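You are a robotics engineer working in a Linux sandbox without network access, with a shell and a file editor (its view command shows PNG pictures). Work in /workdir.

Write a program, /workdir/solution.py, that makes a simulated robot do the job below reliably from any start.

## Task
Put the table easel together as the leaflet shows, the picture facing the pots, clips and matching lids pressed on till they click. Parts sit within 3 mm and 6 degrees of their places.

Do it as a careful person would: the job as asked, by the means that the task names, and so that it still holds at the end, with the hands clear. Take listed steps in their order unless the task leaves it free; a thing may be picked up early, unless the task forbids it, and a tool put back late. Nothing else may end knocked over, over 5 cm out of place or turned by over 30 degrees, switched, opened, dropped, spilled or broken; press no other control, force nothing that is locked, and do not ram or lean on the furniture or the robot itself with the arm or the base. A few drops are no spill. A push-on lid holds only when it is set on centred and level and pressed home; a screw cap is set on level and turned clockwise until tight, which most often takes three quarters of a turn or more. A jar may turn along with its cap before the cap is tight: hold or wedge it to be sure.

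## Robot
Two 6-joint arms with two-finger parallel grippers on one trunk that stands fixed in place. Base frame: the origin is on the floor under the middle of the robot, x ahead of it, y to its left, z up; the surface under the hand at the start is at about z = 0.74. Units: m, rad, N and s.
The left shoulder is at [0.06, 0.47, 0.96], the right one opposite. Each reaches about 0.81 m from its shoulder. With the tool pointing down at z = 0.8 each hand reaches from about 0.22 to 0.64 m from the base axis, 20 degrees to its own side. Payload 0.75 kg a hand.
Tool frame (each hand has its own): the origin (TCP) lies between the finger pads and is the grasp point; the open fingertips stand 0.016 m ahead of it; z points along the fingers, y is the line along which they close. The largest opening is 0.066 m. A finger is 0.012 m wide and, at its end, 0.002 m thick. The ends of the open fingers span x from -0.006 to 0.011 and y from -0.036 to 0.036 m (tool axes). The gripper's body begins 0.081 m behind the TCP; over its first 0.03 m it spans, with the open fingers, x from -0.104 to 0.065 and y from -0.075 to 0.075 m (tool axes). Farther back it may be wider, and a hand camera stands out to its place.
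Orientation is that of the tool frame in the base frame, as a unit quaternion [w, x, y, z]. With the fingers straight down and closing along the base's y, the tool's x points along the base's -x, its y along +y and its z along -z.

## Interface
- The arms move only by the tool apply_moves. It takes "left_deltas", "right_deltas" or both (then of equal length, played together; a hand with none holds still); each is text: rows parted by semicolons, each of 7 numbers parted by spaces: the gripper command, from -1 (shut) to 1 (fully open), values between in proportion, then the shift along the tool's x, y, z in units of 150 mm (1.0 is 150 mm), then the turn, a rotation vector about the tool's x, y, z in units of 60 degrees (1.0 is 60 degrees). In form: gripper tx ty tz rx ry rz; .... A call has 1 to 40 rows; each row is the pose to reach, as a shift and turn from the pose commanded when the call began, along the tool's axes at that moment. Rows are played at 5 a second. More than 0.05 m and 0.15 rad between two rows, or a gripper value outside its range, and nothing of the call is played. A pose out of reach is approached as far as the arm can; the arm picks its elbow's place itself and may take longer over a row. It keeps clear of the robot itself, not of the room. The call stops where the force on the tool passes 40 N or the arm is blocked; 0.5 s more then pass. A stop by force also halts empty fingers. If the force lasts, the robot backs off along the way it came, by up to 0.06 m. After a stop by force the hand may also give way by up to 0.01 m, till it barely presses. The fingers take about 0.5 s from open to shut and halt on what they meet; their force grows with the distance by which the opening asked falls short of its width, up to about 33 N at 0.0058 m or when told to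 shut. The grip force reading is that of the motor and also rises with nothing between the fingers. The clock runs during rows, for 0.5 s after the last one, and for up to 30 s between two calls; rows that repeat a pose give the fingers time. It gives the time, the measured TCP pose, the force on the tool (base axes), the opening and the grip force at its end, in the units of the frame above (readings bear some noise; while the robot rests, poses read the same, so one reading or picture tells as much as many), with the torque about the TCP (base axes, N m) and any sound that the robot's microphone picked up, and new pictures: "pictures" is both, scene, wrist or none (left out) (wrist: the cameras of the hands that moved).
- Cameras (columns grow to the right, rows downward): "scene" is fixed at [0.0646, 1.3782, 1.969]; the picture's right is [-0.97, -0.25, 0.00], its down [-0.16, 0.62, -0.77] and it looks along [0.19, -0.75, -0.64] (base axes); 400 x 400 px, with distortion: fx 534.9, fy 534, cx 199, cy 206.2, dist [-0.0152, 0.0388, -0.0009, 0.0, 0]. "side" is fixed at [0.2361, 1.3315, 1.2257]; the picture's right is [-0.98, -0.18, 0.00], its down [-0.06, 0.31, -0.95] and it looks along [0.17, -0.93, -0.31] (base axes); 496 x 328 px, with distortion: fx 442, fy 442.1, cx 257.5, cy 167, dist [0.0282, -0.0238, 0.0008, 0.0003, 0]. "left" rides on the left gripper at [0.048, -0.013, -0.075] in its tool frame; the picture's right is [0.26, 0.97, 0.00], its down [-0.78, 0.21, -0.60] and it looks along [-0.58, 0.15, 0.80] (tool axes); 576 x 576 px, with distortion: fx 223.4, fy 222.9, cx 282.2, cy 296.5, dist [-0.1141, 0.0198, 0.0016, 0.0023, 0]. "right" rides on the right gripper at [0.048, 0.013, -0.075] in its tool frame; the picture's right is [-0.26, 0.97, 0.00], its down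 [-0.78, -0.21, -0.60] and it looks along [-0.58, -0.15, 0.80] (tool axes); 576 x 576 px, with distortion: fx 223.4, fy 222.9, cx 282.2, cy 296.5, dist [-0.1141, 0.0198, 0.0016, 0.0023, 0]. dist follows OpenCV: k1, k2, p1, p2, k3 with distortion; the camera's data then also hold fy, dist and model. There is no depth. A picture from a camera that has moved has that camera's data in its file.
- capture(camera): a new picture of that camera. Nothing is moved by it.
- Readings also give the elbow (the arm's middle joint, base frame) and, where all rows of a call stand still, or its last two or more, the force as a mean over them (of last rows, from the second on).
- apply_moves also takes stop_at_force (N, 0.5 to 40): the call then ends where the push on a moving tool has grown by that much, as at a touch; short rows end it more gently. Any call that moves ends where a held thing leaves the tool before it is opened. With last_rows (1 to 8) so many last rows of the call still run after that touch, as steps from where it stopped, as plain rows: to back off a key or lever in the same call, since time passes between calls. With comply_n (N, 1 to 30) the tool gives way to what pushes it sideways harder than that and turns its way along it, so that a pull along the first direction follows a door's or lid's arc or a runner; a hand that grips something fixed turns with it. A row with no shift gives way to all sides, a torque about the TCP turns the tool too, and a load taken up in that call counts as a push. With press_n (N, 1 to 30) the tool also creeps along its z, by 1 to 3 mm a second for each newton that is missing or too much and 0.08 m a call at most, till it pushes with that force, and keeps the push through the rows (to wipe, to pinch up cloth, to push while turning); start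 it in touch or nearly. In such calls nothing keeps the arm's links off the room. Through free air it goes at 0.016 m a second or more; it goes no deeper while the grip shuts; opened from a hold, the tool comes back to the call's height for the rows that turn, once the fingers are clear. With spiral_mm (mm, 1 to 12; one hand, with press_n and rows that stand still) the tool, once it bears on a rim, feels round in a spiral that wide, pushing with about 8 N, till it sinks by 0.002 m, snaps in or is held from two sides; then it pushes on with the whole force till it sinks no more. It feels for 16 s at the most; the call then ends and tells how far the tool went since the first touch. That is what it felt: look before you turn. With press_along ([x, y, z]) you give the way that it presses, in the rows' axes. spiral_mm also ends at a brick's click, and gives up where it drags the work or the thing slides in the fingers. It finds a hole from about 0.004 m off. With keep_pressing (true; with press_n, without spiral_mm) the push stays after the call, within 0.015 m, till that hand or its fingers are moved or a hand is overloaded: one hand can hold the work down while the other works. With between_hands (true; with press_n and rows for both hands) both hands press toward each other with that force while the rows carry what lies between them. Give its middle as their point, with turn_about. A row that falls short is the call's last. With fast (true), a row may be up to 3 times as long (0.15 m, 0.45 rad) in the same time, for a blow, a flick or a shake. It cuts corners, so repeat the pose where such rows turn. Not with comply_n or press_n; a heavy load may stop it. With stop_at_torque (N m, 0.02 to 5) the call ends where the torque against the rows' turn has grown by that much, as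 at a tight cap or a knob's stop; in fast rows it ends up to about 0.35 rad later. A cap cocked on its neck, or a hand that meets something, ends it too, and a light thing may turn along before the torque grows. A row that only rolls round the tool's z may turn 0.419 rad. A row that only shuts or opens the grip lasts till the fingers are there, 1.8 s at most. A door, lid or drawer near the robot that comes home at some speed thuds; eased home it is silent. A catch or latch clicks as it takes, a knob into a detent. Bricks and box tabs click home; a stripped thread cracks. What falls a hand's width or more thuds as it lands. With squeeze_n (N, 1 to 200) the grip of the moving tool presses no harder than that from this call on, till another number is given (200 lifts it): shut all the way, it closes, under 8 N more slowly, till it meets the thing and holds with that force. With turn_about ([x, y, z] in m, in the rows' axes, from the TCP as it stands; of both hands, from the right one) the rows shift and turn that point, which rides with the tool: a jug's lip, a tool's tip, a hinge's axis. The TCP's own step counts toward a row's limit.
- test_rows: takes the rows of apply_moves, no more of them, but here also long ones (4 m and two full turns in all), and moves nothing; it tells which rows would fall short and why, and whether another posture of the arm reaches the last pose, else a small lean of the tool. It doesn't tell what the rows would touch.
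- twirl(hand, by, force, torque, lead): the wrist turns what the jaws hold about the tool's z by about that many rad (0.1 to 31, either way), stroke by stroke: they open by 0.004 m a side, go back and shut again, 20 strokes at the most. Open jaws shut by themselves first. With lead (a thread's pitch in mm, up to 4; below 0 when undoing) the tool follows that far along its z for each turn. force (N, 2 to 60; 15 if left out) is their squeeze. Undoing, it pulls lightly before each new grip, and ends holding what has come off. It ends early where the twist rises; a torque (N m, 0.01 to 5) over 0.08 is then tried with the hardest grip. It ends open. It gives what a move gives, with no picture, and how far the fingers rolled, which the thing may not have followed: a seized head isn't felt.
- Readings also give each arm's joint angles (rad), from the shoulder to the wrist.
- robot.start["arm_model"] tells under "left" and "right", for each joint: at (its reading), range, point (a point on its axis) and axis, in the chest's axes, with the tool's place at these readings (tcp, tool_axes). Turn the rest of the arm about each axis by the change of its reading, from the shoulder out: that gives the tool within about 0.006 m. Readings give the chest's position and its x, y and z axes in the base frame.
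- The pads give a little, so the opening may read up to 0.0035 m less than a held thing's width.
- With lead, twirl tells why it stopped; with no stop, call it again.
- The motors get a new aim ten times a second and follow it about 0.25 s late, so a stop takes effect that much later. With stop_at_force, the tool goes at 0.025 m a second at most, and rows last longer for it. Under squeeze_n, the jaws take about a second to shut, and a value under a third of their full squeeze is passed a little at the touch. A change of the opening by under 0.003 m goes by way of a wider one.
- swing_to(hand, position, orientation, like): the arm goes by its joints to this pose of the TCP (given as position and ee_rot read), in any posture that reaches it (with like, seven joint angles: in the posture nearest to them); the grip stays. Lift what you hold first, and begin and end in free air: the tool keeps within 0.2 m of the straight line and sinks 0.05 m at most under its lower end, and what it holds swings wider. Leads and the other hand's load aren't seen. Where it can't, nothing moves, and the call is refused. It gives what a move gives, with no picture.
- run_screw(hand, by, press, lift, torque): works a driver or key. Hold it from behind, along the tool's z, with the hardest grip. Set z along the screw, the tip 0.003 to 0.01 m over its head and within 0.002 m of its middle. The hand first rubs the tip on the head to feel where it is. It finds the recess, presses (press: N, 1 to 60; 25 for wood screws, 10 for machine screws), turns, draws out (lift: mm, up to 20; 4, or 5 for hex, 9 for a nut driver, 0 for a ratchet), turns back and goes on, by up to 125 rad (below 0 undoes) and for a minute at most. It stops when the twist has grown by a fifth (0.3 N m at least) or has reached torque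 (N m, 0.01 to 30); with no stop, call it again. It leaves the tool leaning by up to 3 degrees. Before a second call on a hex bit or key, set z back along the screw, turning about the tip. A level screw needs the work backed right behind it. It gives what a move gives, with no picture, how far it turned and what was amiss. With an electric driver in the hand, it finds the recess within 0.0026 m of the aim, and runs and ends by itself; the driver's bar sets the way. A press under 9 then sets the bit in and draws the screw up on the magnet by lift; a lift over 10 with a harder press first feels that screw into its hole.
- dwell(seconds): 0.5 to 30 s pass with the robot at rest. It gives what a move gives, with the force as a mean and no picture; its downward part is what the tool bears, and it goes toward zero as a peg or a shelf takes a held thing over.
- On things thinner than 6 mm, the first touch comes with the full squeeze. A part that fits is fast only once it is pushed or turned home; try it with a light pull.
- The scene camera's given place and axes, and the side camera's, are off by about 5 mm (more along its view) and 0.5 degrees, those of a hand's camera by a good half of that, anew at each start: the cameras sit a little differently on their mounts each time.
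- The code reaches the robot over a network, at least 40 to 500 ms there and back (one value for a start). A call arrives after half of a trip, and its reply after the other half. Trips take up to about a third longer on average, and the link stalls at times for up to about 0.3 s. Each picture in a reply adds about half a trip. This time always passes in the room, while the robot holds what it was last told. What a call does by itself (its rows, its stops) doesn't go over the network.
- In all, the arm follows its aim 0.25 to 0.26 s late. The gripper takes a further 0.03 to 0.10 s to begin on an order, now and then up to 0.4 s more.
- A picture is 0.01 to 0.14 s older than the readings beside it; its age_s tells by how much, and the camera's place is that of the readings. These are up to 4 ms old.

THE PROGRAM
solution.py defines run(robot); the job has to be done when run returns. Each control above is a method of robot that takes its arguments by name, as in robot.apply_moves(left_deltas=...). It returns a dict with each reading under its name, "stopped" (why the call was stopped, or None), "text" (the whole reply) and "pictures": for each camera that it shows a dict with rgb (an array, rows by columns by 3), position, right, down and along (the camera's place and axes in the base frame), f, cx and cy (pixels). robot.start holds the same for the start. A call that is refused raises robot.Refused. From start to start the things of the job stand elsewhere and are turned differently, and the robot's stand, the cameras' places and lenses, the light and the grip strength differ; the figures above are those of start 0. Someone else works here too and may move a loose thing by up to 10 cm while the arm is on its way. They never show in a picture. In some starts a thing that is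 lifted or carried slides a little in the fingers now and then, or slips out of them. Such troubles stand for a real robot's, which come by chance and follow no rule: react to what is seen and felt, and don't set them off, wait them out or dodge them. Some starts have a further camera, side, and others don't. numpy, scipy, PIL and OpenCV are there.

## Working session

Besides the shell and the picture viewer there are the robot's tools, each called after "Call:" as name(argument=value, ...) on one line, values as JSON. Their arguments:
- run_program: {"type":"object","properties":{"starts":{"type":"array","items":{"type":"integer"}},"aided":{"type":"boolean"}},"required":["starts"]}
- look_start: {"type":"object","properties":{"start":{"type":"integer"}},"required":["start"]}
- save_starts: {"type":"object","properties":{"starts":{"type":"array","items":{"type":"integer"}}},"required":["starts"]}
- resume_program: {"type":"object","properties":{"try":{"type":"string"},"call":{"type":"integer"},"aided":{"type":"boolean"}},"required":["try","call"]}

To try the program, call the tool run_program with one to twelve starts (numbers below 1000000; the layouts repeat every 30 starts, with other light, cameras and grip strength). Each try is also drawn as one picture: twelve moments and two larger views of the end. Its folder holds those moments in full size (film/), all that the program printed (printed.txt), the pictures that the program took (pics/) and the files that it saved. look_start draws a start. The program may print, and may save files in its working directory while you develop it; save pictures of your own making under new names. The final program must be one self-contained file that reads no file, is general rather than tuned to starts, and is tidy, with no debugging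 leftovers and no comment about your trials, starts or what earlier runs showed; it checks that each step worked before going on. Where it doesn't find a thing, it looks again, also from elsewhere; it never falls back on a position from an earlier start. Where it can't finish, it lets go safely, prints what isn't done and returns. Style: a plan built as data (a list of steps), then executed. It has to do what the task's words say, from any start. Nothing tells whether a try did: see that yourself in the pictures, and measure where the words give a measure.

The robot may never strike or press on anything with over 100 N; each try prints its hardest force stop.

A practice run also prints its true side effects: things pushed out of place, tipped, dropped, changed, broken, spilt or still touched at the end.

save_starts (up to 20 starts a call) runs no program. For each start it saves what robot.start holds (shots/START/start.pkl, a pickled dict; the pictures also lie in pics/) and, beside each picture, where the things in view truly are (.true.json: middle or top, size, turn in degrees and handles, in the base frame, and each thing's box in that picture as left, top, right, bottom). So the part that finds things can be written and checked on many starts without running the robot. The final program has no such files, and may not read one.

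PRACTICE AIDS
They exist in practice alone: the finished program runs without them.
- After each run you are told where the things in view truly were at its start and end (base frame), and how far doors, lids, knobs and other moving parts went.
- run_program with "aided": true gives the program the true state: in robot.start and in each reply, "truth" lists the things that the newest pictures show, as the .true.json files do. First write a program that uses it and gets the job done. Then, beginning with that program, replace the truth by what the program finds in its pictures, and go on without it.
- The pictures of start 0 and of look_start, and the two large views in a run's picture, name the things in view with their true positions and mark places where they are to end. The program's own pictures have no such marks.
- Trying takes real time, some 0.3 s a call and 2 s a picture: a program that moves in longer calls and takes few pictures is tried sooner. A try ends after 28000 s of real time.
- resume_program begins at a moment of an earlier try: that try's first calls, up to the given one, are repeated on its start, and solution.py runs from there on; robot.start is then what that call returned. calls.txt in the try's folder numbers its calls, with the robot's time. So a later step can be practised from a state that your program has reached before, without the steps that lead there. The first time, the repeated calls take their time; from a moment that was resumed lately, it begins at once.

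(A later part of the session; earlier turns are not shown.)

```bash
cd /workdir; pkill xargs; pkill -f paper.py; cat src/l_job.py src/i_scene.py
```

```text
# ---------------------------------------------------------------- the job

def between_poses(poses, count):
    """A smooth way along some poses."""
    track = np.c_[poses[:, :2, 3], np.unwrap(yaw_of(poses))]
    fine = np.array([np.interp(np.linspace(0, len(poses) - 1, count), np.arange(len(poses)), column) for column in track.T]).T
    mirrored = np.vstack([2 * fine[0] - fine[:0:-1], fine, 2 * fine[-1] - fine[-2::-1]])
    x, y, yaw = gaussian_filter1d(mirrored, 0.7 * count / len(poses), axis=0)[count - 1:2 * count - 1].T
    return pose(np.c_[x, y, np.full(count, TABLE)], np.outer(yaw, Z))


class Job(Hands):
    """Carries the plan out."""

    def __init__(self, robot):
        super().__init__(robot)
        self.stubborn, self.setbacks = set(), 0

    @property
    def troubles(self):
        """All that can go wrong; a ValueError comes of a fit or a search that has nothing to work on."""
        return Trouble, self.robot.Refused, ValueError

    def slide_base(self, way):
        """Pinches the base and slides it as far along a way as one grip allows."""
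        riders = [thing for thing in self.things if thing.carrier is self.base]
        way, options = between_poses(way, 2 * len(way) - 1), []
        solids = [self.solids(self.base, *riders) + [solid for thing in riders for solid in thing.boxes(T @ thing.relative)] for T in way]
        for arm in [arm for arm in self.arms if not arm.load]:
            worst = np.minimum.accumulate([self.holds(arm, BASE, T, Z * 0, around)[0] for T, around in zip(way, solids)])
            counts = (worst > 0.002).sum(0)
            worth = counts * np.where(BASE.fitting, 1, 0.4) + np.where(worst > 0.002, worst, 1).min(0) * 100 - 3 * BASE.grips[:, 2, 2]
            number = np.where(counts > 1, worth, -9).argmax()
            options.append((worth[number] * (counts[number] > 1), arm.side, arm, number, counts[number]))
        _, _, arm, number, count = max(options)
        if count < 2:
            raise Trouble('no hand can slide the base')
        print('  slide', arm.name, BASE.fitting[number], count, 'of', len(way))  # DEV
        self.park(arm.partner)
        self.grasp(arm, self.base, number)
        arm.follow(arm.solve(way[1:count] @ inv(self.base.relative)))
        self.release(arm)
        self.base.T = level(self.base.T)
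        if self.compare([self.look(arm)], sd=spread(8, 5))[self.base] < 0.6:
            raise Lost(self.base, 'is not where it was slid to')

    def place_base(self, steps):
        """Slides the base to where the arms can do the steps, first clearing its way."""
        for _ in range(10):
            sites = Sites(self, steps)
            way, obstacles = sites.best()
            print('  base', self.base.T[:2, 3].round(2), round(yaw_of(self.base.T) / DEG), '->', way[-1][:2, 3].round(2), round(yaw_of(way[-1]) / DEG), [t.kind.name for t in obstacles])  # DEV
            for thing in obstacles:
                self.put_aside(thing, [solid for T in way for solid in self.base.boxes(T)] + sites.built(way[-1], len(steps)))
            if not set(obstacles) & self.stubborn:
                if len(way) == 1:
                    return
                self.slide_base(way)

    def put_aside(self, thing, shun):
        """Sets a thing down elsewhere, clear of some solids; if that can't be done, it counts as stubborn."""
        relay = Relay(self, thing.kind)
        try:
            for _ in range(3):
                leg = relay.plan([thing], relay.on_table(thing, 30, shun) or [relay.start(thing)])
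                self.carry_out(leg)
                if leg.last:
                    return self.set_down(leg.arm, leg.T)
        except Stuck:
            self.stubborn.add(thing)

    def carry_out(self, leg):
        """Takes the thing and, unless this is the last leg, brings it to its station."""
        print('  leg', leg.thing.kind.name, leg.thing.T[:3, 3].round(2), leg.arm.name, (apply(leg.thing.kind.grips[leg.grip], PINCH[None])[0] / MM).round(), 'lean %.0f' % (np.arccos(-leg.thing.kind.grips[leg.grip][2, 2]) / DEG), 'variant', leg.variant, leg.T[:3, 3].round(2), leg.last, leg.taker)  # DEV
        if not leg.arm.load:
            self.grasp(leg.arm, leg.thing, leg.grip, leg.variant)
            self.lift(leg.arm, way_out(leg.thing))
        if leg.taker:
            self.hand_over(leg.arm, leg.T, *leg.taker)
        elif not leg.last:
            self.set_down(leg.arm, leg.T)

    def fit(self, step):
        """Brings a part to its place, over as many legs as it takes."""
        for _ in range(5):
            relay, T = Relay(self, step.kind, 0.5 * self.setbacks), self.base.T @ step.give() @ step.entry
            loose = [thing for thing in self.all(step.kind) if thing.carrier is None]
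            over_base = [thing for thing in loose if distances(np.r_[thing.middle[:2], TABLE], self.base.boxes()[0]) < 0.001]
            things = [arm.load for arm in self.arms if arm.load] or over_base or loose
            if not things:
                raise Lost(Thing(step.kind, T), 'is nowhere to be seen')
            goal = relay.station(self.solids(*things), T, way_in(step, T), sways=step.sways())
            goal.costs += np.where(np.tile(step.kind.fitting, 2), [3 * step.failed_holds.count(hold) for hold in relay.holds], np.inf)
            leg = relay.plan(things, [goal])
            self.carry_out(leg)
            if leg.last:
                return Insertion(self, leg.arm, step, step.entry @ inv(T) @ leg.T).run()
        raise Trouble(f'the {step.name} does not get to its place')

    def verify(self, step):
        """Measures how a step's part has come to lie, if need be from elsewhere, and notes whether that is its place."""
        part, parts = step.part, [other.part for other in [*step.on, step]]
        for attempt in range(3):
            if attempt:
                self.peer(part.middle, part.kind.shape.radius / 2)
            views, fits = [self.look(arm) for arm in self.arms], []
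            for part.relative in (step.home(), part.relative):
                fits.append((self.compare(views, parts)[part], len(fits), part.relative))
                if fits[-1][0] > 0.85:
                    break
            quality, _, part.relative = max(fits)
            print('    left', *[(other.error() / spread(1, 1)).round(1) for other in [*step.on, step]], [round(fit[0], 2) for fit in fits])  # DEV
            step.done = quality > 0.55 and (step.within(5, 10) if step.clicks else step.within(2.7, 5.8))
            if step.done:
                return
        if quality < 0.55:
            raise Lost(step.undo(), 'is not in its place')

    def do(self, step):
        """Fits a part. If it is off its place it is fitted anew, but a small error is not chased for ever."""
        print(step.name)  # DEV
        if step.part is None:
            self.fit(step)
        self.verify(step)
        if not step.done and not (step.refits > 1 and step.within(5, 10)):
            step.refits += 1
            step.undo()
            raise Trouble(f'the {step.name} is not quite in its place')
        self.ck(step.name)  # DEV

    def push_back(self, step):
        """With shut fingers, pushes the foot of the picture back until it lies against the sides, if a hand can get at it."""
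        spot = self.base.T @ step.place @ at(0, -3, 32)
        turns = np.array(list(itertools.product(range(-50, 51, 25), range(100, 141, 10), range(0, 360, 30)))) * DEG
        tools = spot @ spin(Z, turns[:, 0]) @ spin(X, -turns[:, 1]) @ spin(Z, turns[:, 2]) @ pose(-PINCH - Z * 0.0065)
        way, options = spot[:3, 1], []
        for arm in self.arms:
            ease, q = arm.ease(np.array([shifted(tools, -way * 0.02), tools]))
            space = np.minimum(self.space(arm, q[0], self.solids(), 0), self.space(arm, q[1], self.solids(step.part), 0))
            merits = np.minimum(np.minimum(ease.min(0), 0.02), space) + 0.005 * tools[:, :3, 2] @ way
            options.append((merits.max(), arm.side, arm, tools[merits.argmax()]))
        merit, _, arm, tool = max(options)
        print('  push', arm.name, merit, tool[:3, 2] @ way)  # DEV
        if merit < 0.008:
            return
        arm.opening, tool = 0, inv(self.base.T) @ tool
        self.approach(arm, shifted(self.base.T @ tool, -way * 0.02))
        if self.compare([self.look(arm)], [side.part for side in step.on])[self.base] < 0.6:
            raise Lost(self.base, 'cannot be made out')
        arm.press(shifted(self.base.T @ tool, np.outer(np.arange(-16, 3, 2) * MM, way)), way, np.linspace(-4, 2, 10).clip(0))
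        print('  pushed', (inv(self.base.T @ tool) @ arm.T)[:3, 3] @ tool[:3, :3].T / MM)  # DEV
        arm.line(shifted(self.base.T @ tool, -way * 0.025))
        arm.opening, step.part.relative = OPEN, shifted(step.place, X * step.error()[0])

    def centre(self, step):
        """Pinches the picture and slides it sideways to its place. False if no hand can get at it."""
        merits = np.array([self.holds(arm, PICTURE, step.part.T, Z * 0, self.solids(step.part))[0] for arm in self.arms])
        side, number = np.unravel_index((merits - 0.02 * abs(PICTURE.grips[:, 0, 3]) - (merits <= 0)).argmax(), merits.shape)
        if merits[side, number] <= 0:
            return False
        arm, centred = self.arms[side], shifted(step.part.relative, -X * step.error()[0])
        try:
            self.grasp(arm, step.part, number)
            insertion = Insertion(self, arm, step, centred)
            insertion.look()
            insertion.leave()
        except Lost as lost:
            raise Trouble(lost) from lost  # it has not been lifted, so there is no need to search for it
        finally:
            if arm.load:
                self.release(arm, self.base)
            step.part.carrier, step.part.relative = self.base, step.place
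        return True

    def face(self, step, steps):
        """Measures from the front how the picture lies, and takes the clips to have moved with it."""
        part = step.part
        for _ in range(3):
            arm = self.peer(part.middle, 0.1, -5 * part.T[:3, 1])
            if arm:
                views, bearers = [self.look(arm)], [side.part for side in step.on]
                self.compare(views, bearers)
                part.T = match(views, [(PICTURE, part.T)], spread([8, 1, 0.5], 0.5), self.blockers(part), part.T) @ part.T
                for clip in [other for other in steps if step in other.on]:
                    clip.part.relative = clip.give() @ clip.home()
                quality = self.compare(views, [*bearers, part])[part]
                print('    face', round(quality, 2), (step.error() / spread(1, 1)).round(1))  # DEV
                if quality > 0.7:
                    return step.error()
        raise Trouble(f'the {step.name} cannot be made out')

    def look_over(self, steps):
        """Sets the picture right if later steps have shifted it, and sees that every part is still in its place."""
        picture = next(step for step in steps if step.kind is PICTURE)
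        for attempt in range(4):
            sideways, back, _, tilt = self.face(picture, steps)[:4]
            foot = (back + 0.115 * tilt) / 2  # it rests on the sides 0.115 m up, so both tell where its foot is
            moved = abs(sideways) > 2 * MM and self.centre(picture)
            if attempt and not moved and foot > -2 * MM:
                break
            self.push_back(picture)
        unseen = [step for step in steps if step.kind not in POTS.values()]
        for _ in range(4):
            if unseen and self.peer(np.mean([step.part.middle for step in unseen], 0), 0.1):
                quality = self.compare([self.look(arm) for arm in self.arms], [step.part for step in unseen])
                print('    over', *[f'{step.name} {quality[step.part]:.2f} {(step.error()[:3] / MM).round(1)}' for step in unseen], sep='\n      ')  # DEV
                unseen = [step for step in unseen if quality[step.part] < 0.5 or not step.within(3, 6)]
        for step in unseen:
            step.done = False

    def recover(self, trouble, steps):
        """Gets the hands clear after something went wrong, and finds out again where things are if need be."""
        try:
            for arm in self.arms:
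                self.check_grip(arm)
        except Lost as lost:
            print(lost)
            trouble = lost
        for arm in self.arms:
            self.back_off(arm)
        if isinstance(trouble, Lost):
            self.search(trouble.thing)
        elif isinstance(trouble, Stuck):
            self.make_room(trouble.thing, steps)
        elif self.setbacks % 3 == 1:
            self.take_stock(self.sweep())

    def make_room(self, thing, steps):
        """By turns: takes a closer look at a thing that no hand can move, moves the easel, and clears its neighbour away."""
        neighbours = [other for other in self.all(RAIL, CLIP, *POTS.values(), *LIDS.values()) if other.carrier is None and other is not thing]
        gaps = [clearance(apply(thing.T, thing.kind.skin)[None], 0, other.boxes(), 0.08)[0] for other in neighbours]
        if self.setbacks % 3 == 0 and thing.carrier is None:
            self.search(thing)
        elif self.setbacks % 3 == 2 and thing.carrier is None and min(gaps, default=1) < 0.08:
            self.put_aside(neighbours[np.argmin(gaps)], [(pose(thing.middle), Z * 0.01, thing.kind.shape.radius + 0.08)])
        else:
            self.place_base(steps)

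    def attempt(self, task, subject, steps):
        """Does a task, again and again until it has worked. False if it never does."""
        for self.setbacks in range(9):
            try:
                task(subject)
                return True
            except self.troubles as trouble:
                print(trouble)
                isinstance(trouble, ValueError) and print('END', __import__('traceback').format_exc()[-300:])  # DEV
                self.ck('trouble')  # DEV
                try:
                    self.recover(trouble, steps)
                except self.troubles as more:
                    print(more)
                self.unknown = []
        return False

    def work(self, steps):
        """Places the base, does the steps in their order and looks the easel over; it stops at a task that can't be done."""
        tasks = [(self.place_base, steps), *[(self.do, step) for step in steps], (self.look_over, steps)]
        return all(self.attempt(task, subject, steps) for task, subject in tasks)

    def prepare(self):
        """Finds everything and returns the plan, or None."""
        for _ in range(3):
            try:
                self.survey()
                return leaflet_steps(self.wells)
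            except self.troubles as trouble:
                print(trouble)

    def let_go(self):
        """Sets down whatever is still held and takes the hands away."""
        for arm in self.arms * 2:
            try:
                if arm.load:
                    relay = Relay(self, arm.load.kind)
                    leg = relay.plan([arm.load], relay.on_table(arm.load, 40))
                    self.set_down(arm, leg.T)
                self.park(arm)
            except self.troubles as trouble:
                print(trouble)


def run(robot):
    job = Job(robot)
    steps = job.prepare()
    if steps is None:
        print('Nothing is done: the parts could not be made out.')
        return
    finished = job.work(steps)
    job.let_go()
    left = [step.name for step in steps if not step.done] + ['the last check'] * (not finished)
    print('Not done: ' + ', '.join(left) if left else 'The easel is put together.')
# ---------------------------------------------------------------- knowing where things are

SWEEP = [((0.55, -0.42, 1.04), 10, 20, 0), ((0.52, -0.22, 1.0), 100, 25, -30), ((0.5, -0.16, 1.06), 10, 25, 0),
         ((0.42, -0.05, 1.0), 45, 25, 75), ((0.33, -0.08, 1.06), 10, 5, 0), ((0.3, -0.06, 0.99), 10, 38, -70),
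         ((0.36, -0.24, 0.99), 60, 40, 10), ((0.33, -0.45, 1.06), 0, 5, 0)]
UNSEEN = [box(200, 1100, -800, 800, 0, 915), box(690, 1100, -500, 500, 0, 1005)]
INVENTORY = [[LEAFLET, SIDE, SIDE], [BLOCK, PICTURE], [RAIL, RAIL, REST, *POTS.values(), *LIDS.values(), CLIP, CLIP]]
FIXTURES = (LEAFLET, BLOCK, REST)


class Scene(Room):
    """The room as the hand cameras show it."""

    def look(self, arm):
        return arm.look(arm.partner)

    def blockers(self, *without):
        return blockers_of(thing for thing in self.things if thing not in without)

    def overview(self, arm, number):
        place, heading, lean, roll = SWEEP[number]
        return arm.solve(aimed(np.multiply(place, [1, -arm.side, 1]), -arm.side * heading, lean, -arm.side * roll))

    def park(self, arm):
        if not arm.load and abs(arm.q - self.overview(arm, -1)).max() > 0.1:
            self.travel(arm, self.overview(arm, -1))

    def sweep(self):
        """Pictures of the whole table from both hands, which end parked."""
        views = []
        self.park(self.arms[1])
        for arm in self.arms:
            arm.opening = arm.opening if arm.load else OPEN
            for q in [self.overview(arm, number) for number in range(len(SWEEP)) if not arm.load]:
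                if self.space(arm, q[None], self.solids(), OPEN)[0] > MARGIN and self.visit(arm, [q]):
                    views.append(self.look(arm))
        return views

    def peer(self, place, size=0.04, toward=Z * 1.5, earlier=()):
        """Brings a free hand to where it has a good view of a place, and returns its arm if it did.

        The side from which it looks is chosen partly by chance, and unlike that of some earlier views."""
        side = unit(RANDOM.normal(size=3) * [1, 1, 0] + toward)
        liking = lambda sight: sight @ side - sum(np.exp(12 * (sight @ unit(view.T[:3, 3] - place) - 1)) for view in earlier)
        arm = max(self.arms, key=lambda arm: arm.side * place[1] + RANDOM.normal() * 0.06 - bool(arm.load))
        self.park(arm.partner)
        arm.opening = OPEN
        points = place + np.insert(circle(0, 0, size, 8), 2, 0.02, axis=1)
        if self.visit(arm, self.viewpoints(arm, points, size + np.array([0.17, 0.24, 0.33]), liking=liking)):
            return arm

    def glance(self, places, size=0.04):
        views = []
        for place in places:
            arm = self.peer(place, size, earlier=views)
            views += [self.look(arm)] if arm else []
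        return views

    def survey(self):
        """Calibrates the arms and finds everything."""
        self.unknown = UNSEEN
        for arm in self.arms:
            arm.swing(self.overview(arm, -1))
        views = self.sweep()
        for arm in self.arms:
            own = [view for view in views if view.arm is arm]
            arm.find_camera(own)
            arm.find_blue(own)
        for _ in range(3):
            if self.calibrate([view.arm.place(view) for view in views]):
                break
            views += self.glance([(x, y, TABLE) for x in (0.4, 0.55) for y in (-0.12, 0, 0.12)])
        else:
            raise Trouble('the base was not found')
        self.table = Evidence(views).table()
        self.read_rings(views)
        self.take_stock(views)

    def calibrate(self, views):
        """Finds the base, and fits both arms to how their pictures show it. False if too few do."""
        def sightings(T, sd):
            found = [Sighting(view, BASE, match([view], [(BASE, T)], sd) @ T, sd) for view in views]
            return [sighting.weigh(spread(0.7, 0.12)) for sighting in found if sighting.quality > 0.78 and sighting.count > 60]

        def misfits(x):
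            calibration = dict(zip(self.arms, x.reshape(-1)[6:].reshape(2, -1)))
            return [seen.misfit(seen.view.arm.camera(seen.view.q, calibration[seen.view.arm]), nudge(T, x[0])) for seen in good]

        for _, guess in Evidence(views, area=Evidence(views).table()).guesses(BASE)[:3]:
            good, T = max([(sightings(T, spread([25, 25, 12], 3.5)), T) for T in ways_round(BASE, guess)], key=lambda found: len(found[0]))
            if min(sum(seen.view.arm is arm for seen in good) for arm in self.arms) >= 3:
                for again in (True, False):
                    x = adjust(np.r_[spread([50, 50, 0.01], [0.01, 0.01, 10]), CALIBRATION_SPREAD, CALIBRATION_SPREAD].reshape(-1, 6), misfits)
                    T = nudge(T, x[0])
                    for arm, calibration in zip(self.arms, x[1:].reshape(2, -1)):
                        arm.calibration = calibration
                    views = [view.arm.place(view) for view in views]
                    good = sightings(T, spread(3, 0.6)) if again else good
                self.base = Thing(BASE, T)
                self.things = [self.base]
                return True
        return False

    def read_rings(self, views):
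        """Which colour the ring round each well has."""
        ring = lambda x: np.insert(circle(x, -67.5, 25), 2, 20, axis=1) * MM
        agreement = lambda order: sum(painted(views, colour, self.base.T, ring(x), Z) for colour, x in zip(order, WELLS))
        self.wells = dict(zip(max(itertools.permutations(PAINTS), key=agreement), WELLS))

    def confirm(self, thing, views, sd):
        """Whether the pictures show a thing about where it is thought to be; if so, its pose is brought up to date."""
        blockers = self.blockers(thing)
        views = clearest(views, thing.kind, thing.T, blockers)
        T, quality, _ = locate(views, thing.kind, thing.T, sd, blockers) if views else (thing.T, 0, 0)
        if quality > 0.55:
            thing.T = slot_turned(views, T, blockers, 2.5) if thing.kind is CLIP and thing.carrier is None else T
        return quality > 0.55

    def gone(self, thing, views):
        """Whether the pictures show a thing's place well, but not the thing."""
        views = [view for view in views if len(view.outline(thing.kind.shape, thing.T, self.blockers(thing))[0]) > 40]
        return bool(views) and not self.confirm(thing, views, spread(4, 2))

    def take_stock(self, views, lost=()):
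        """Checks the loose things against the pictures and searches for those that are missing, if need be from elsewhere."""
        lost = [*lost, *[thing for thing in self.things if thing.carrier is None and thing is not self.base and self.gone(thing, views)]]
        self.things = [thing for thing in self.things if thing not in lost]
        for attempt in range(4):
            if attempt:
                views = views[-16:] + self.glance(self.hiding_places(views, lost))
            missing = []
            for kinds in INVENTORY:
                evidence = Evidence(views, self.things, self.table)
                for number, kind in enumerate(kinds):
                    if len(self.all(kind)) <= kinds[:number].count(kind):
                        found = evidence.find(kind, fallen=bool(lost) and kind not in FIXTURES)
                        (self.things if found else missing).append(found or kind)
            if not set(missing) - set(FIXTURES if attempt else ()):
                break
            self.unknown = UNSEEN if set(missing) & {LEAFLET, SIDE, PICTURE} else self.unknown
        self.things += [thing for thing in lost if thing.kind in FIXTURES and thing.kind in missing]
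        self.unknown = []
        self.ground(views)

    def search(self, lost):
        """Looks for a thing, beginning round where it was last seen, and keeping clear of where it may be."""
        riders = [thing for thing in self.things if thing.carrier is lost]
        place, radius = lost.middle * [1, 1, 0] + Z * TABLE, lost.kind.shape.radius
        height = 0.2 if riders else 0.02 + lost.kind.shape.high[2]
        self.unknown = [(pose(place), Z * height, radius + 0.1)]
        views = self.glance([place] * 3, radius)
        if lost is not self.base:
            return self.take_stock(views, [lost])
        found = Evidence(views, [thing for thing in self.things if thing not in [lost, *riders]], self.table).find(BASE, riders)
        lost.T = level(found.T) if found else lost.T
        self.unknown = []
        self.take_stock(views)

    def ground(self, views):
        """Fits once more, as standing on the table, the boards that nothing else bears."""
        for thing in self.all(SIDE, RAIL, PICTURE):
            T, middle = thing.T, np.r_[thing.middle[:2], TABLE + 0.005]
            if thing.carrier is None and min(distances(middle, bearer.boxes()[0]) for bearer in self.all(BASE, BLOCK, REST)) > 0.02:
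                thing.T = shifted(T, Z * (TABLE - apply(T, thing.kind.skin)[:, 2].min()))
                if not self.confirm(thing, views, spread([7, 7, 0.5], 1)):
                    thing.T = T

    def hiding_places(self, views, lost, count=5):
        """Where things were lost, and where the pictures show the least of the bare table."""
        gaps = cv2.blur((1 - Evidence(views, self.things, self.table).of('blue', 0)) * self.table, (9, 9))
        for thing in self.things:
            gaps[distances(GRID + Z * 0.005, thing.boxes()[0]) < 0.012] = 0
        gaps *= np.min([norm(GRID - arm.shoulder, axis=2) for arm in self.arms], 0) < 0.76
        places = [thing.middle * [1, 1, 0] + Z * TABLE for thing in lost[:2]]
        while len(places) < count:
            places.append(GRID.reshape(-1, 3)[(gaps * RANDOM.uniform(0.5, 1, gaps.shape)).argmax()])
            gaps[norm(GRID - places[-1], axis=2) < 0.08] = 0
        return sorted(places, key=lambda place: place[1])
```

```bash
cd /workdir; cat src/k_hand.py src/k_insert.py src/k_relay.py
```

```text
# ---------------------------------------------------------------- taking and leaving things

IN_HAND = spread([2.5, 0.5, 2.5], [1, 3, 1])  # how unsure a held thing's pose is, about the pinch and in the tool's axes


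class Lost(Trouble):
    """A thing is not where it was thought to be."""

    def __init__(self, thing, how):
        super().__init__(f'the {thing.kind.name} {how}')
        self.thing = thing


class Hands(Scene):
    """Taking things, seeing how they lie in the hand, and setting them down."""

    def approach(self, arm, T, short=0):
        """Brings the tool to a pose, or to so far short of it; the other arm makes way if it has to."""
        arm.trim = np.eye(4)
        (ease, goal), other = arm.ease(T), arm.partner
        if ease < -0.01:
            raise Trouble(f'the {arm.name} arm does not reach that far')
        crowded = not other.load and self.space(arm, arm.between(arm.q, goal), []).min() < 0.035
        nodes = None if crowded else self.route(arm, goal)
        if nodes is None and not other.load:
            self.park(other)
        self.travel(arm, goal, nodes, short)

    def grasp(self, arm, thing, number, variant=0):
        """Takes hold of a thing by one of its kind's grips, looking at it on the way."""
        kind = thing.kind
        grip, width = kind.variants[variant] @ kind.grips[number], kind.widths[number]
        arm.opening = min(width + kind.gapes[variant], OPEN)
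        self.approach(arm, thing.T @ grip @ pose(-Z * BACK))
        standoff = arm.T
        try:
            for back, sd in ((BACK / 2, spread(5, 2.5)), (0, spread(2, 1))):
                planned = thing.T @ grip
                if not self.confirm(thing, [self.look(arm)], sd):
                    raise Lost(thing, 'is not in its place')
                if np.greater(apart(planned, thing.T @ grip), (0.012, 30 * DEG)).any():
                    raise Trouble(f'the {kind.name} has shifted')
                arm.close_in(thing.T @ grip @ pose(-Z * back), 0.012)
            arm.fingers(0)
            print('  width', arm.width)  # DEV
            if not -0.0045 < arm.width - width < 0.003:
                arm.fingers(max(arm.width, width) + 2 * PLAY)
                raise Lost(thing, 'is not between the fingers')
        except Trouble:
            arm.line(standoff, 0.015)
            raise
        at_pinch = pose(-PINCH) @ inv(arm.T) @ thing.T @ grip @ pose(PINCH)
        thing.carrier, arm.load, arm.grip = arm, thing, number
        between_pads = nudge(np.eye(4), twist_to(np.eye(4), at_pinch) * [1, 0, 1, 0, 1, 0])
        thing.relative = pose(PINCH) @ between_pads @ pose(-PINCH) @ inv(kind.grips[number])

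    def check_grip(self, arm):
        thing = arm.load
        if thing and arm.width < thing.kind.widths[arm.grip] - 0.004:
            thing.ride(None)
            arm.load = None
            raise Lost(thing, 'has slipped out')

    def inspect(self, arm):
        """Sees how the held thing lies between the fingers."""
        self.check_grip(arm)
        thing, view, fits = arm.load, self.look(arm), []
        for slack in (1, 3, 6):
            T = match([view], [(thing.kind, thing.T)], IN_HAND * slack ** np.array([1, 0, 1, 0.4, 1, 0.4]), (), arm.T @ pose(PINCH)) @ thing.T
            fits.append(Sighting(view, thing.kind, T, spread(0.5, 0.5)))
            if fits[-1].quality > 0.75:
                break
        best = max(fits, key=lambda sighting: sighting.quality)
        if best.quality > 0.55:
            thing.T = best.T

    def lift(self, arm, by):
        arm.line(shifted(arm.T, by), 0.012)
        self.check_grip(arm)

    def carry(self, arm, T):
        """Brings the held thing to a pose, allowing for how it has shifted in the hand on the way."""
        self.approach(arm, T @ inv(arm.load.relative), 0.05)
        self.inspect(arm)
        self.approach(arm, T @ inv(arm.load.relative))
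        self.check_grip(arm)

    def set_down(self, arm, T):
        """Sets the held thing on the table."""
        thing = arm.load
        self.carry(arm, shifted(T, way_out(thing)))
        arm.close_in(shifted(T, Z * 0.012) @ inv(thing.relative))
        arm.press(shifted(T, np.outer([0.007, 0.003, 0, -0.003], Z)) @ inv(thing.relative), -Z, [0, 0.5, 1, 2])
        self.release(arm)
        thing.T = T
        if not self.confirm(thing, [self.look(arm)], spread(5, 3)):
            raise Lost(thing, 'is not where it was set down')

    def hand_over(self, arm, T, number, variant):
        """Holds the thing out at a pose, for the other hand to take by a grip."""
        self.carry(arm, T)
        self.grasp(arm.partner, arm.load, number, variant)
        self.open_hand(arm)

    def release(self, arm, carrier=None):
        arm.load.ride(carrier)
        self.open_hand(arm)

    def open_hand(self, arm):
        """Opens the fingers and draws the hand back along them."""
        thing, arm.load = arm.load, None
        arm.fingers(thing.kind.widths[arm.grip] + 2 * PLAY)
        arm.line(arm.T @ pose(-Z * BACK), 0.015)

    def compare(self, views, bearers=(), sd=spread(3, 1)):
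        """Fits the base, some parts on it, what the hands hold and the arms' trims to pictures of one moment.

        Returns how well each thing fitted, from 0 to 1."""
        fixed, held = [self.base, *bearers], [view.arm.load for view in views if view.arm.load]
        sight = lambda view, thing, T, sd: (thing, Sighting(view, thing.kind, T, sd, self.blockers(thing)))
        seen = []
        for view in views:
            motion = match([view], [(thing.kind, thing.T) for thing in fixed], sd, self.blockers(*fixed))
            seen += [sight(view, thing, motion @ thing.T, spread(1.5, 1)) for thing in fixed]
        self.reconcile(views, seen, [self.base], sd)
        before = {thing: thing.relative for thing in [*bearers, *held]}
        for thing in [*bearers, *held]:
            pivot, slack = (thing.carrier.T @ pose(PINCH), IN_HAND) if thing in held else (thing.T, SEATED)
            thing.T = match(views, [(thing.kind, thing.T)], slack, self.blockers(thing), pivot) @ thing.T
        seen = [sight(view, thing, thing.T, spread(1, 0.7)) for view in views for thing in [*fixed, *held]]
        self.reconcile(views, seen, [*fixed, *held], sd / 3)
        quality = {thing: np.average([0] + [s.quality for t, s in seen if t is thing], weights=[3] + [s.count for t, s in seen if t is thing])
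                   for thing in [*fixed, *held]}
        for thing, relative in before.items():
            thing.relative = thing.relative if quality[thing] > 0.45 else relative
        return quality

    def reconcile(self, views, seen, things, sd):
        """Moves the things and trims the arms so that they agree with the sightings."""
        arms = list({view.arm: None for view in views})
        seen = [(thing, sighting.weigh(spread(0.15, 0.05))) for thing, sighting in seen if sighting.quality > 0.45]
        pivots = [arm.T for arm in arms] + [t.carrier.T @ pose(PINCH) if t.carrier in self.arms else t.T for t in things]
        spreads = [spread(1.5, 0.4)] * len(arms)
        spreads += [sd * [1, 1, 0.01, 0.01, 0.01, 1] if t is self.base else IN_HAND if t.carrier in self.arms else SEATED for t in things]
        cameras, poses = {view: view.T for view in views}, {thing: thing.T for thing in self.things}

        def motions(x):
            own = dict(zip([*arms, *things], np.array(pivots) @ pose(x[:, :3], x[:, 3:]) @ inv(np.array(pivots))))
            return lambda body: own.get(getattr(body, 'carrier', None), np.eye(4)) @ own.get(body, np.eye(4))

        def misfits(x):
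            moved = motions(x)
            return [sighting.misfit(moved(sighting.view.arm) @ cameras[sighting.view], moved(thing) @ poses[thing]) for thing, sighting in seen]

        moved = motions(adjust(spreads, misfits))
        for arm in arms:
            arm.trim = moved(arm) @ arm.trim
        for thing in things:
            thing.T = moved(thing) @ poses[thing]
        for view in views:
            view.arm.place(view)


SEATED = spread(1, 1.5)


# ---------------------------------------------------------------- setting a part in

HOOKING = [(3, -5, 5, 0), (0, -5, 5, 1.5), (0, -3, 5, 2.5), (0, -1, 5, 2.5), (0, 1, 5, 2.5), (0, 3, 5, 2.5), (0, 5, 5, 2.5), (0, 6.5, 5, 2.5),
           (-2, 5.5, 4.5, 3), (-4, 3.5, 3, 3), (-6, 1.5, 1.5, 3), (-8, 0, 0, 3)]
LOWERING = [(1, 0, 0, 0), (-1, 0, 0, 0), (-3, 0, 0, 0), (-5, 0, 0, 0), (-7, 0, 0, 0.5), (-8, 0, 0, 1)]
# Rows of: height over the rim (mm), slide (mm), tilt (degrees) and push (N).


class Insertion:
    """One hand sets the part that it holds into its place, while the other hand's camera watches."""

    def __init__(self, job, arm, step, entry):
        self.job, self.arm, self.observer, self.step, self.entry = job, arm, arm.partner, step, entry
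        self.part, self.bearers, self.turn, self.give = arm.load, [bearer.part for bearer in step.on], np.eye(4), step.give()
        self.rows = HOOKING if step.hook else LOWERING

    @property
    def target(self):
        return self.job.base.T @ self.give @ self.entry

    def tool(self, height, slide=0, tilt=0):
        """The tool's pose with the part at a height over its place, slid (mm) and tilted (degrees) about its hooking edge."""
        edge = self.turn @ pose(X * self.step.hook)
        motion = edge @ pose((slide * MM, 0, height)) @ spin(Y, np.sign(self.step.hook) * tilt * DEG) @ inv(edge)
        return self.job.base.T @ self.give @ nudge(self.entry, self.step.righted(height)) @ motion @ inv(self.part.relative)

    def miss(self):
        """From where the part's joints belong to where they are."""
        return apply(inv(self.target) @ self.part.T, self.step.joints) - self.step.joints

    def height(self):
        return self.miss()[:, 2].max()

    def say(self, label, quality={}):  # DEV
        print('    %-6s' % label, (self.miss() / MM).round(1).tolist(), (twist_to(np.eye(4), inv(self.target) @ self.part.T)[3:] / DEG).round(1), self.arm.force, np.round(list(quality.values()), 2))  # DEV

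    def look(self):
        job = self.job
        for sd in (spread(3, 1), spread(8, 2.5)):
            job.check_grip(self.arm)
            quality = job.compare([job.look(self.arm), job.look(self.observer)], self.bearers, sd)
            self.say('look', quality)  # DEV
            if max(quality[thing] for thing in [job.base, *self.bearers]) > 0.6 and quality[self.part] > 0.45:
                return
            job.inspect(self.arm)
        raise Lost(job.base, f'or the {self.step.name} cannot be made out')

    def watch(self):
        """Brings the other hand's camera to where it shows the joints from another side than this hand's does."""
        joints = apply(self.target, self.step.joints + Z * (self.step.depth + 0.004))
        own = unit(self.arm.camera(self.arm.q)[:3, 3] - joints.mean(0))
        points = (joints[:, None] + RANDOM.normal(size=(12, 3)).clip(-1, 1) * [0.015, 0.015, 0.004]).reshape(-1, 3)
        ranges = np.array([0.13, 0.17, 0.22, 0.28]) + norm(np.ptp(joints, axis=0)) / 4
        self.observer.opening = OPEN
        self.job.visit(self.observer, self.job.viewpoints(self.observer, points, ranges, [self.part], lambda sight: -0.6 * abs(sight @ own)))

    def press(self, poses, forces):
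        return self.arm.press(poses, -self.target[:3, 2], forces)

    def enter(self):
        """Lowers the part from where it hovers until it is some way in. False if it has landed on the rim."""
        arm, depth = self.arm, self.step.depth
        self.look()
        self.give = self.step.give()
        arm.line(self.tool(depth + 0.014, *self.rows[0][1:3]), 0.008)
        self.say('line')  # DEV
        arm.drift = np.zeros(6)
        for height in (0.0095, 0.005):
            arm.close_in(self.tool(depth + height, *self.rows[0][1:3]))
            self.say('close')  # DEV
        self.press([self.tool(depth + height * MM, slide, tilt) for height, slide, tilt, _ in self.rows], [row[3] for row in self.rows])
        self.say('in')  # DEV
        if self.step.clicks and arm.clicks:
            return True
        self.look()
        return self.height() < depth - 0.0025

    def seat(self):
        """Lowers the part the rest of the way and presses, ever harder, until it is home. False if it does not get there.

        A part that is well in is left to sink the rest by its own weight, since pulling it out might lift what bears it."""
        arm, step = self.arm, self.step
        for last in (step.clicks, True):
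            heights = np.linspace(self.height(), 0, int(max(self.height(), 0) / 0.003) + 2)
            self.press([self.tool(height) for height in heights], np.linspace(0, 2, len(heights)))
            self.say('down')  # DEV
            for force in range(5, step.force + 1, 5):
                if arm.clicks if step.clicks else self.height() < 0.001:
                    break
                self.press([self.tool(0)] * 3, [force - 2, force, force])
                self.say('push%d' % force)  # DEV
            if last or self.height() < 0.0035:
                return arm.clicks if step.clicks else self.height() < 0.45 * step.depth
            self.look()

    def leave(self):
        """Eases off and leaves the part centred."""
        job, arm, step = self.job, self.arm, self.step
        self.give[0, 3] *= step.kind.round
        for _ in range(3):
            self.press([self.tool(self.miss()[:, 2].mean())], [0])
            self.say('ease')  # DEV
            if step.kind not in (PICTURE, CLIP) or abs(self.miss()[0, 0]) < MM:
                break
        job.release(arm, job.base)
        step.part, self.part.relative = self.part, step.place @ inv(nudge(step.entry, step.righted(0))) @ self.part.relative

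    def run(self):
        job, arm, step = self.job, self.arm, self.step
        job.carry(arm, self.tool(step.depth + HOVER) @ self.part.relative)
        self.watch()
        job.ck('hover')  # DEV
        arm.clicks = 0
        for _ in range(4):
            if self.enter() and self.seat():
                return self.leave()
            job.lift(arm, self.target[:3, 2] * (step.depth + HOVER - self.height()))
            self.turn = self.turn @ spin(Z, np.pi)
        step.failed_holds.append((arm, arm.grip))
        raise Trouble(f'the {step.name} does not go in')


# ---------------------------------------------------------------- choosing arm and grip

OUTLINE = np.array([(3, 0, 5, 10), (2, 0, -20, 24), (0, 0, -52, 36), (0, -48, -92, 32), (0, 48, -92, 32), (0, 0, -110, 42), (0, 0, -160, 42),
                    (50, 0, -93, 28), (-82, 0, -113, 32)]) * MM  # a few balls round the gripper


@dataclass(eq=False)
class Station:
    """A pose at which a thing is taken or left, with what each hold costs there and under which variant."""
    T: np.ndarray
    costs: np.ndarray
    variants: np.ndarray
    aloft: bool = False


class Relay:
    """Finds the cheapest chain of holds that brings a thing to a goal. A hold is an arm with one of the kind's grips.

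    From one hold to the next, the thing is set on the table or handed over in the air."""

    def __init__(self, hands, kind, whim=0):
        self.hands, self.kind = hands, kind
        self.holds = list(itertools.product(hands.arms, range(len(kind.grips))))
        pinches = apply(kind.grips, PINCH[None])[:, 0] - kind.shape.middle
        effort = 12 * norm(pinches[:, :2], axis=1) + 6 * pinches[:, 2] + 0.6 * kind.grips[:, 2, 2]
        self.efforts = 1 + np.tile(effort - effort.min(), 2) + whim * RANDOM.random(len(self.holds))

    def station(self, solids, T, rise, aloft=False, **needs):
        merits = np.hstack([self.hands.holds(arm, self.kind, T, rise, solids, **needs) for arm in self.hands.arms])
        in_slot = self.kind is RAIL and T[2, 3] > TABLE + 0.008  # where tilting it would lever at the slot
        tilts = np.arccos(self.kind.variants[:len(merits), 2, 2].clip(-1, 1)) * (5 if in_slot else 1)
        costs = np.where(merits > 0, 1.5 * np.exp(-merits.clip(0) / 0.004) + 2 * np.exp(-merits.clip(0) / 0.0008), np.inf) + 5 * tilts[:, None]
        if self.kind.round:  # it is carried upright, so forearm and wrist should have little to roll
            q = np.hstack([arm.solve((T @ self.kind.symmetries)[:, None] @ self.kind.grips) for arm in self.hands.arms])
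            now = [arm.q * (arm.load is not None and arm.grip == grip) for arm, grip in self.holds]
            costs += (q - now) ** 2 @ [0, 0, 0, 0.2, 0, 0.1]
        return Station(T, costs.min(0), costs.argmin(0), aloft)

    def start(self, thing):
        if thing.carrier is None:
            return self.station(self.hands.solids(thing), thing.T, way_out(thing), askew=True)
        held = np.array([hold == (thing.carrier, thing.carrier.grip) for hold in self.holds])
        return Station(thing.T, np.where(held, 0, np.inf), held * 0)

    def on_table(self, thing, count, shun=()):
        """Stations at free places, drawn by chance."""
        poses = pose(RANDOM.uniform((0.22, -0.55, TABLE), (0.64, 0.55, TABLE), (1500, 3)), np.outer(RANDOM.uniform(0, 2 * np.pi, 1500), Z))
        points, solids = apply(poses, self.kind.skin), [*self.hands.solids(thing), *shun]
        room = clearance(points, 0, solids[1:], 0.045)
        merits = room - 0.06 * apart(poses, thing.T)[0] + 0.03 * RANDOM.random(len(poses))
        usable = np.flatnonzero((room > 0.015) & self.hands.on_table(points).all(1))
        return [self.station(solids, poses[k], way_out(thing)) for k in usable[np.argsort(-merits[usable])[:count]]]

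    def in_air(self, thing, count):
        poses = pose(RANDOM.uniform((0.3, -0.1, 0.95), (0.5, 0.1, 1.15), (count, 3)), Rotation.random(count, RANDOM).as_rotvec())
        poses = poses @ pose(-self.kind.shape.middle)
        solids = self.hands.solids(thing)
        return [self.station(solids, T, Z * 0, aloft=True) for T in poses[clearance(apply(poses, self.kind.skin), 0, solids) > 0.03]]

    def clash(self, station, first, second):
        """Which of these holds cannot be had at once: those of one arm, and those whose hands would meet."""
        kind, count = self.kind, len(self.kind.grips)
        centres = [apply(kind.variants[station.variants[holds]] @ kind.grips[holds % count], OUTLINE[:, :3]) for holds in (first, second)]
        gaps = norm(centres[0][:, None, :, None] - centres[1][:, None], axis=-1) - OUTLINE[:, 3] - OUTLINE[:, 3:]
        return (gaps.min((2, 3)) < 0.025) | (first[:, None] // count == second // count)

    def chain(self, start, goals, stations):
        """The cost of the best chain, its first hold, and the station to which that leads with the hold that follows."""
        costs = np.array([goal.costs for goal in goals]) + self.efforts
        costs, sequels = costs.min(0), [(goals[k], None) for k in costs.argmin(0)]
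        for _ in range(3):
            remaining = costs.copy()
            for station in stations:
                first, second = np.flatnonzero(station.costs < np.inf), np.flatnonzero(station.costs + remaining < np.inf)
                if len(second):
                    onward = np.tile((station.costs + remaining)[second], (len(first), 1))
                    if station.aloft:
                        onward = np.where(self.clash(station, first, second), np.inf, onward + 1)
                    for hold, cost, then in zip(first, (station.costs + self.efforts)[first] + onward.min(1), second[onward.argmin(1)]):
                        if cost < costs[hold]:
                            costs[hold], sequels[hold] = cost, (station, then)
        hold = (start.costs + costs).argmin()
        return (start.costs + costs)[hold], hold, *sequels[hold]

    def plan(self, things, goals):
        """The first leg of the best way for one of the things to one of the goals."""
        starts, stations = [self.start(thing) for thing in things], [[] for _ in things]
        for patience in (3.5, 5, 6.5, 8, 10, np.inf):
            chains = [self.chain(start, goals, own) for start, own in zip(starts, stations)]
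            best = np.argmin([cost - 3 * (start.T[2, 2] < 0.5) for start, (cost, *_) in zip(starts, chains)])
            cost, hold, station, then = chains[best]
            if cost < patience:
                T = station.T @ self.kind.symmetries[station.variants[hold]]
                taker = (self.holds[then][1], abs(station.variants[then] - station.variants[hold])) if station.aloft else None
                return Leg(things[best], *self.holds[hold], starts[best].variants[hold], T, then is None, taker)
            for thing, start, own in zip(things, starts, stations):
                if start.costs.min() < np.inf and min(goal.costs.min() for goal in goals) < np.inf:
                    own += self.on_table(thing, 12) if self.kind not in (SIDE, PICTURE) else []
                    own += self.in_air(thing, 20) if self.kind in (SIDE, PICTURE, RAIL) and patience > 4 else []
        raise Stuck(things[RANDOM.integers(len(things))])


class Stuck(Trouble):
    """As things stand, there is no way to move a thing."""

    def __init__(self, thing):
        super().__init__(f'no hand can bring the {thing.kind.name} there')
        self.thing = thing


@dataclass
class Leg:
    """One carry: the thing, the hold and variant by which it is taken, and the pose to which it is brought."""
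    thing: Thing
    arm: Arm
    grip: int
    variant: int
    T: np.ndarray
    last: bool
    taker: tuple  # the grip and variant by which the other hand takes the thing over, if it does
```

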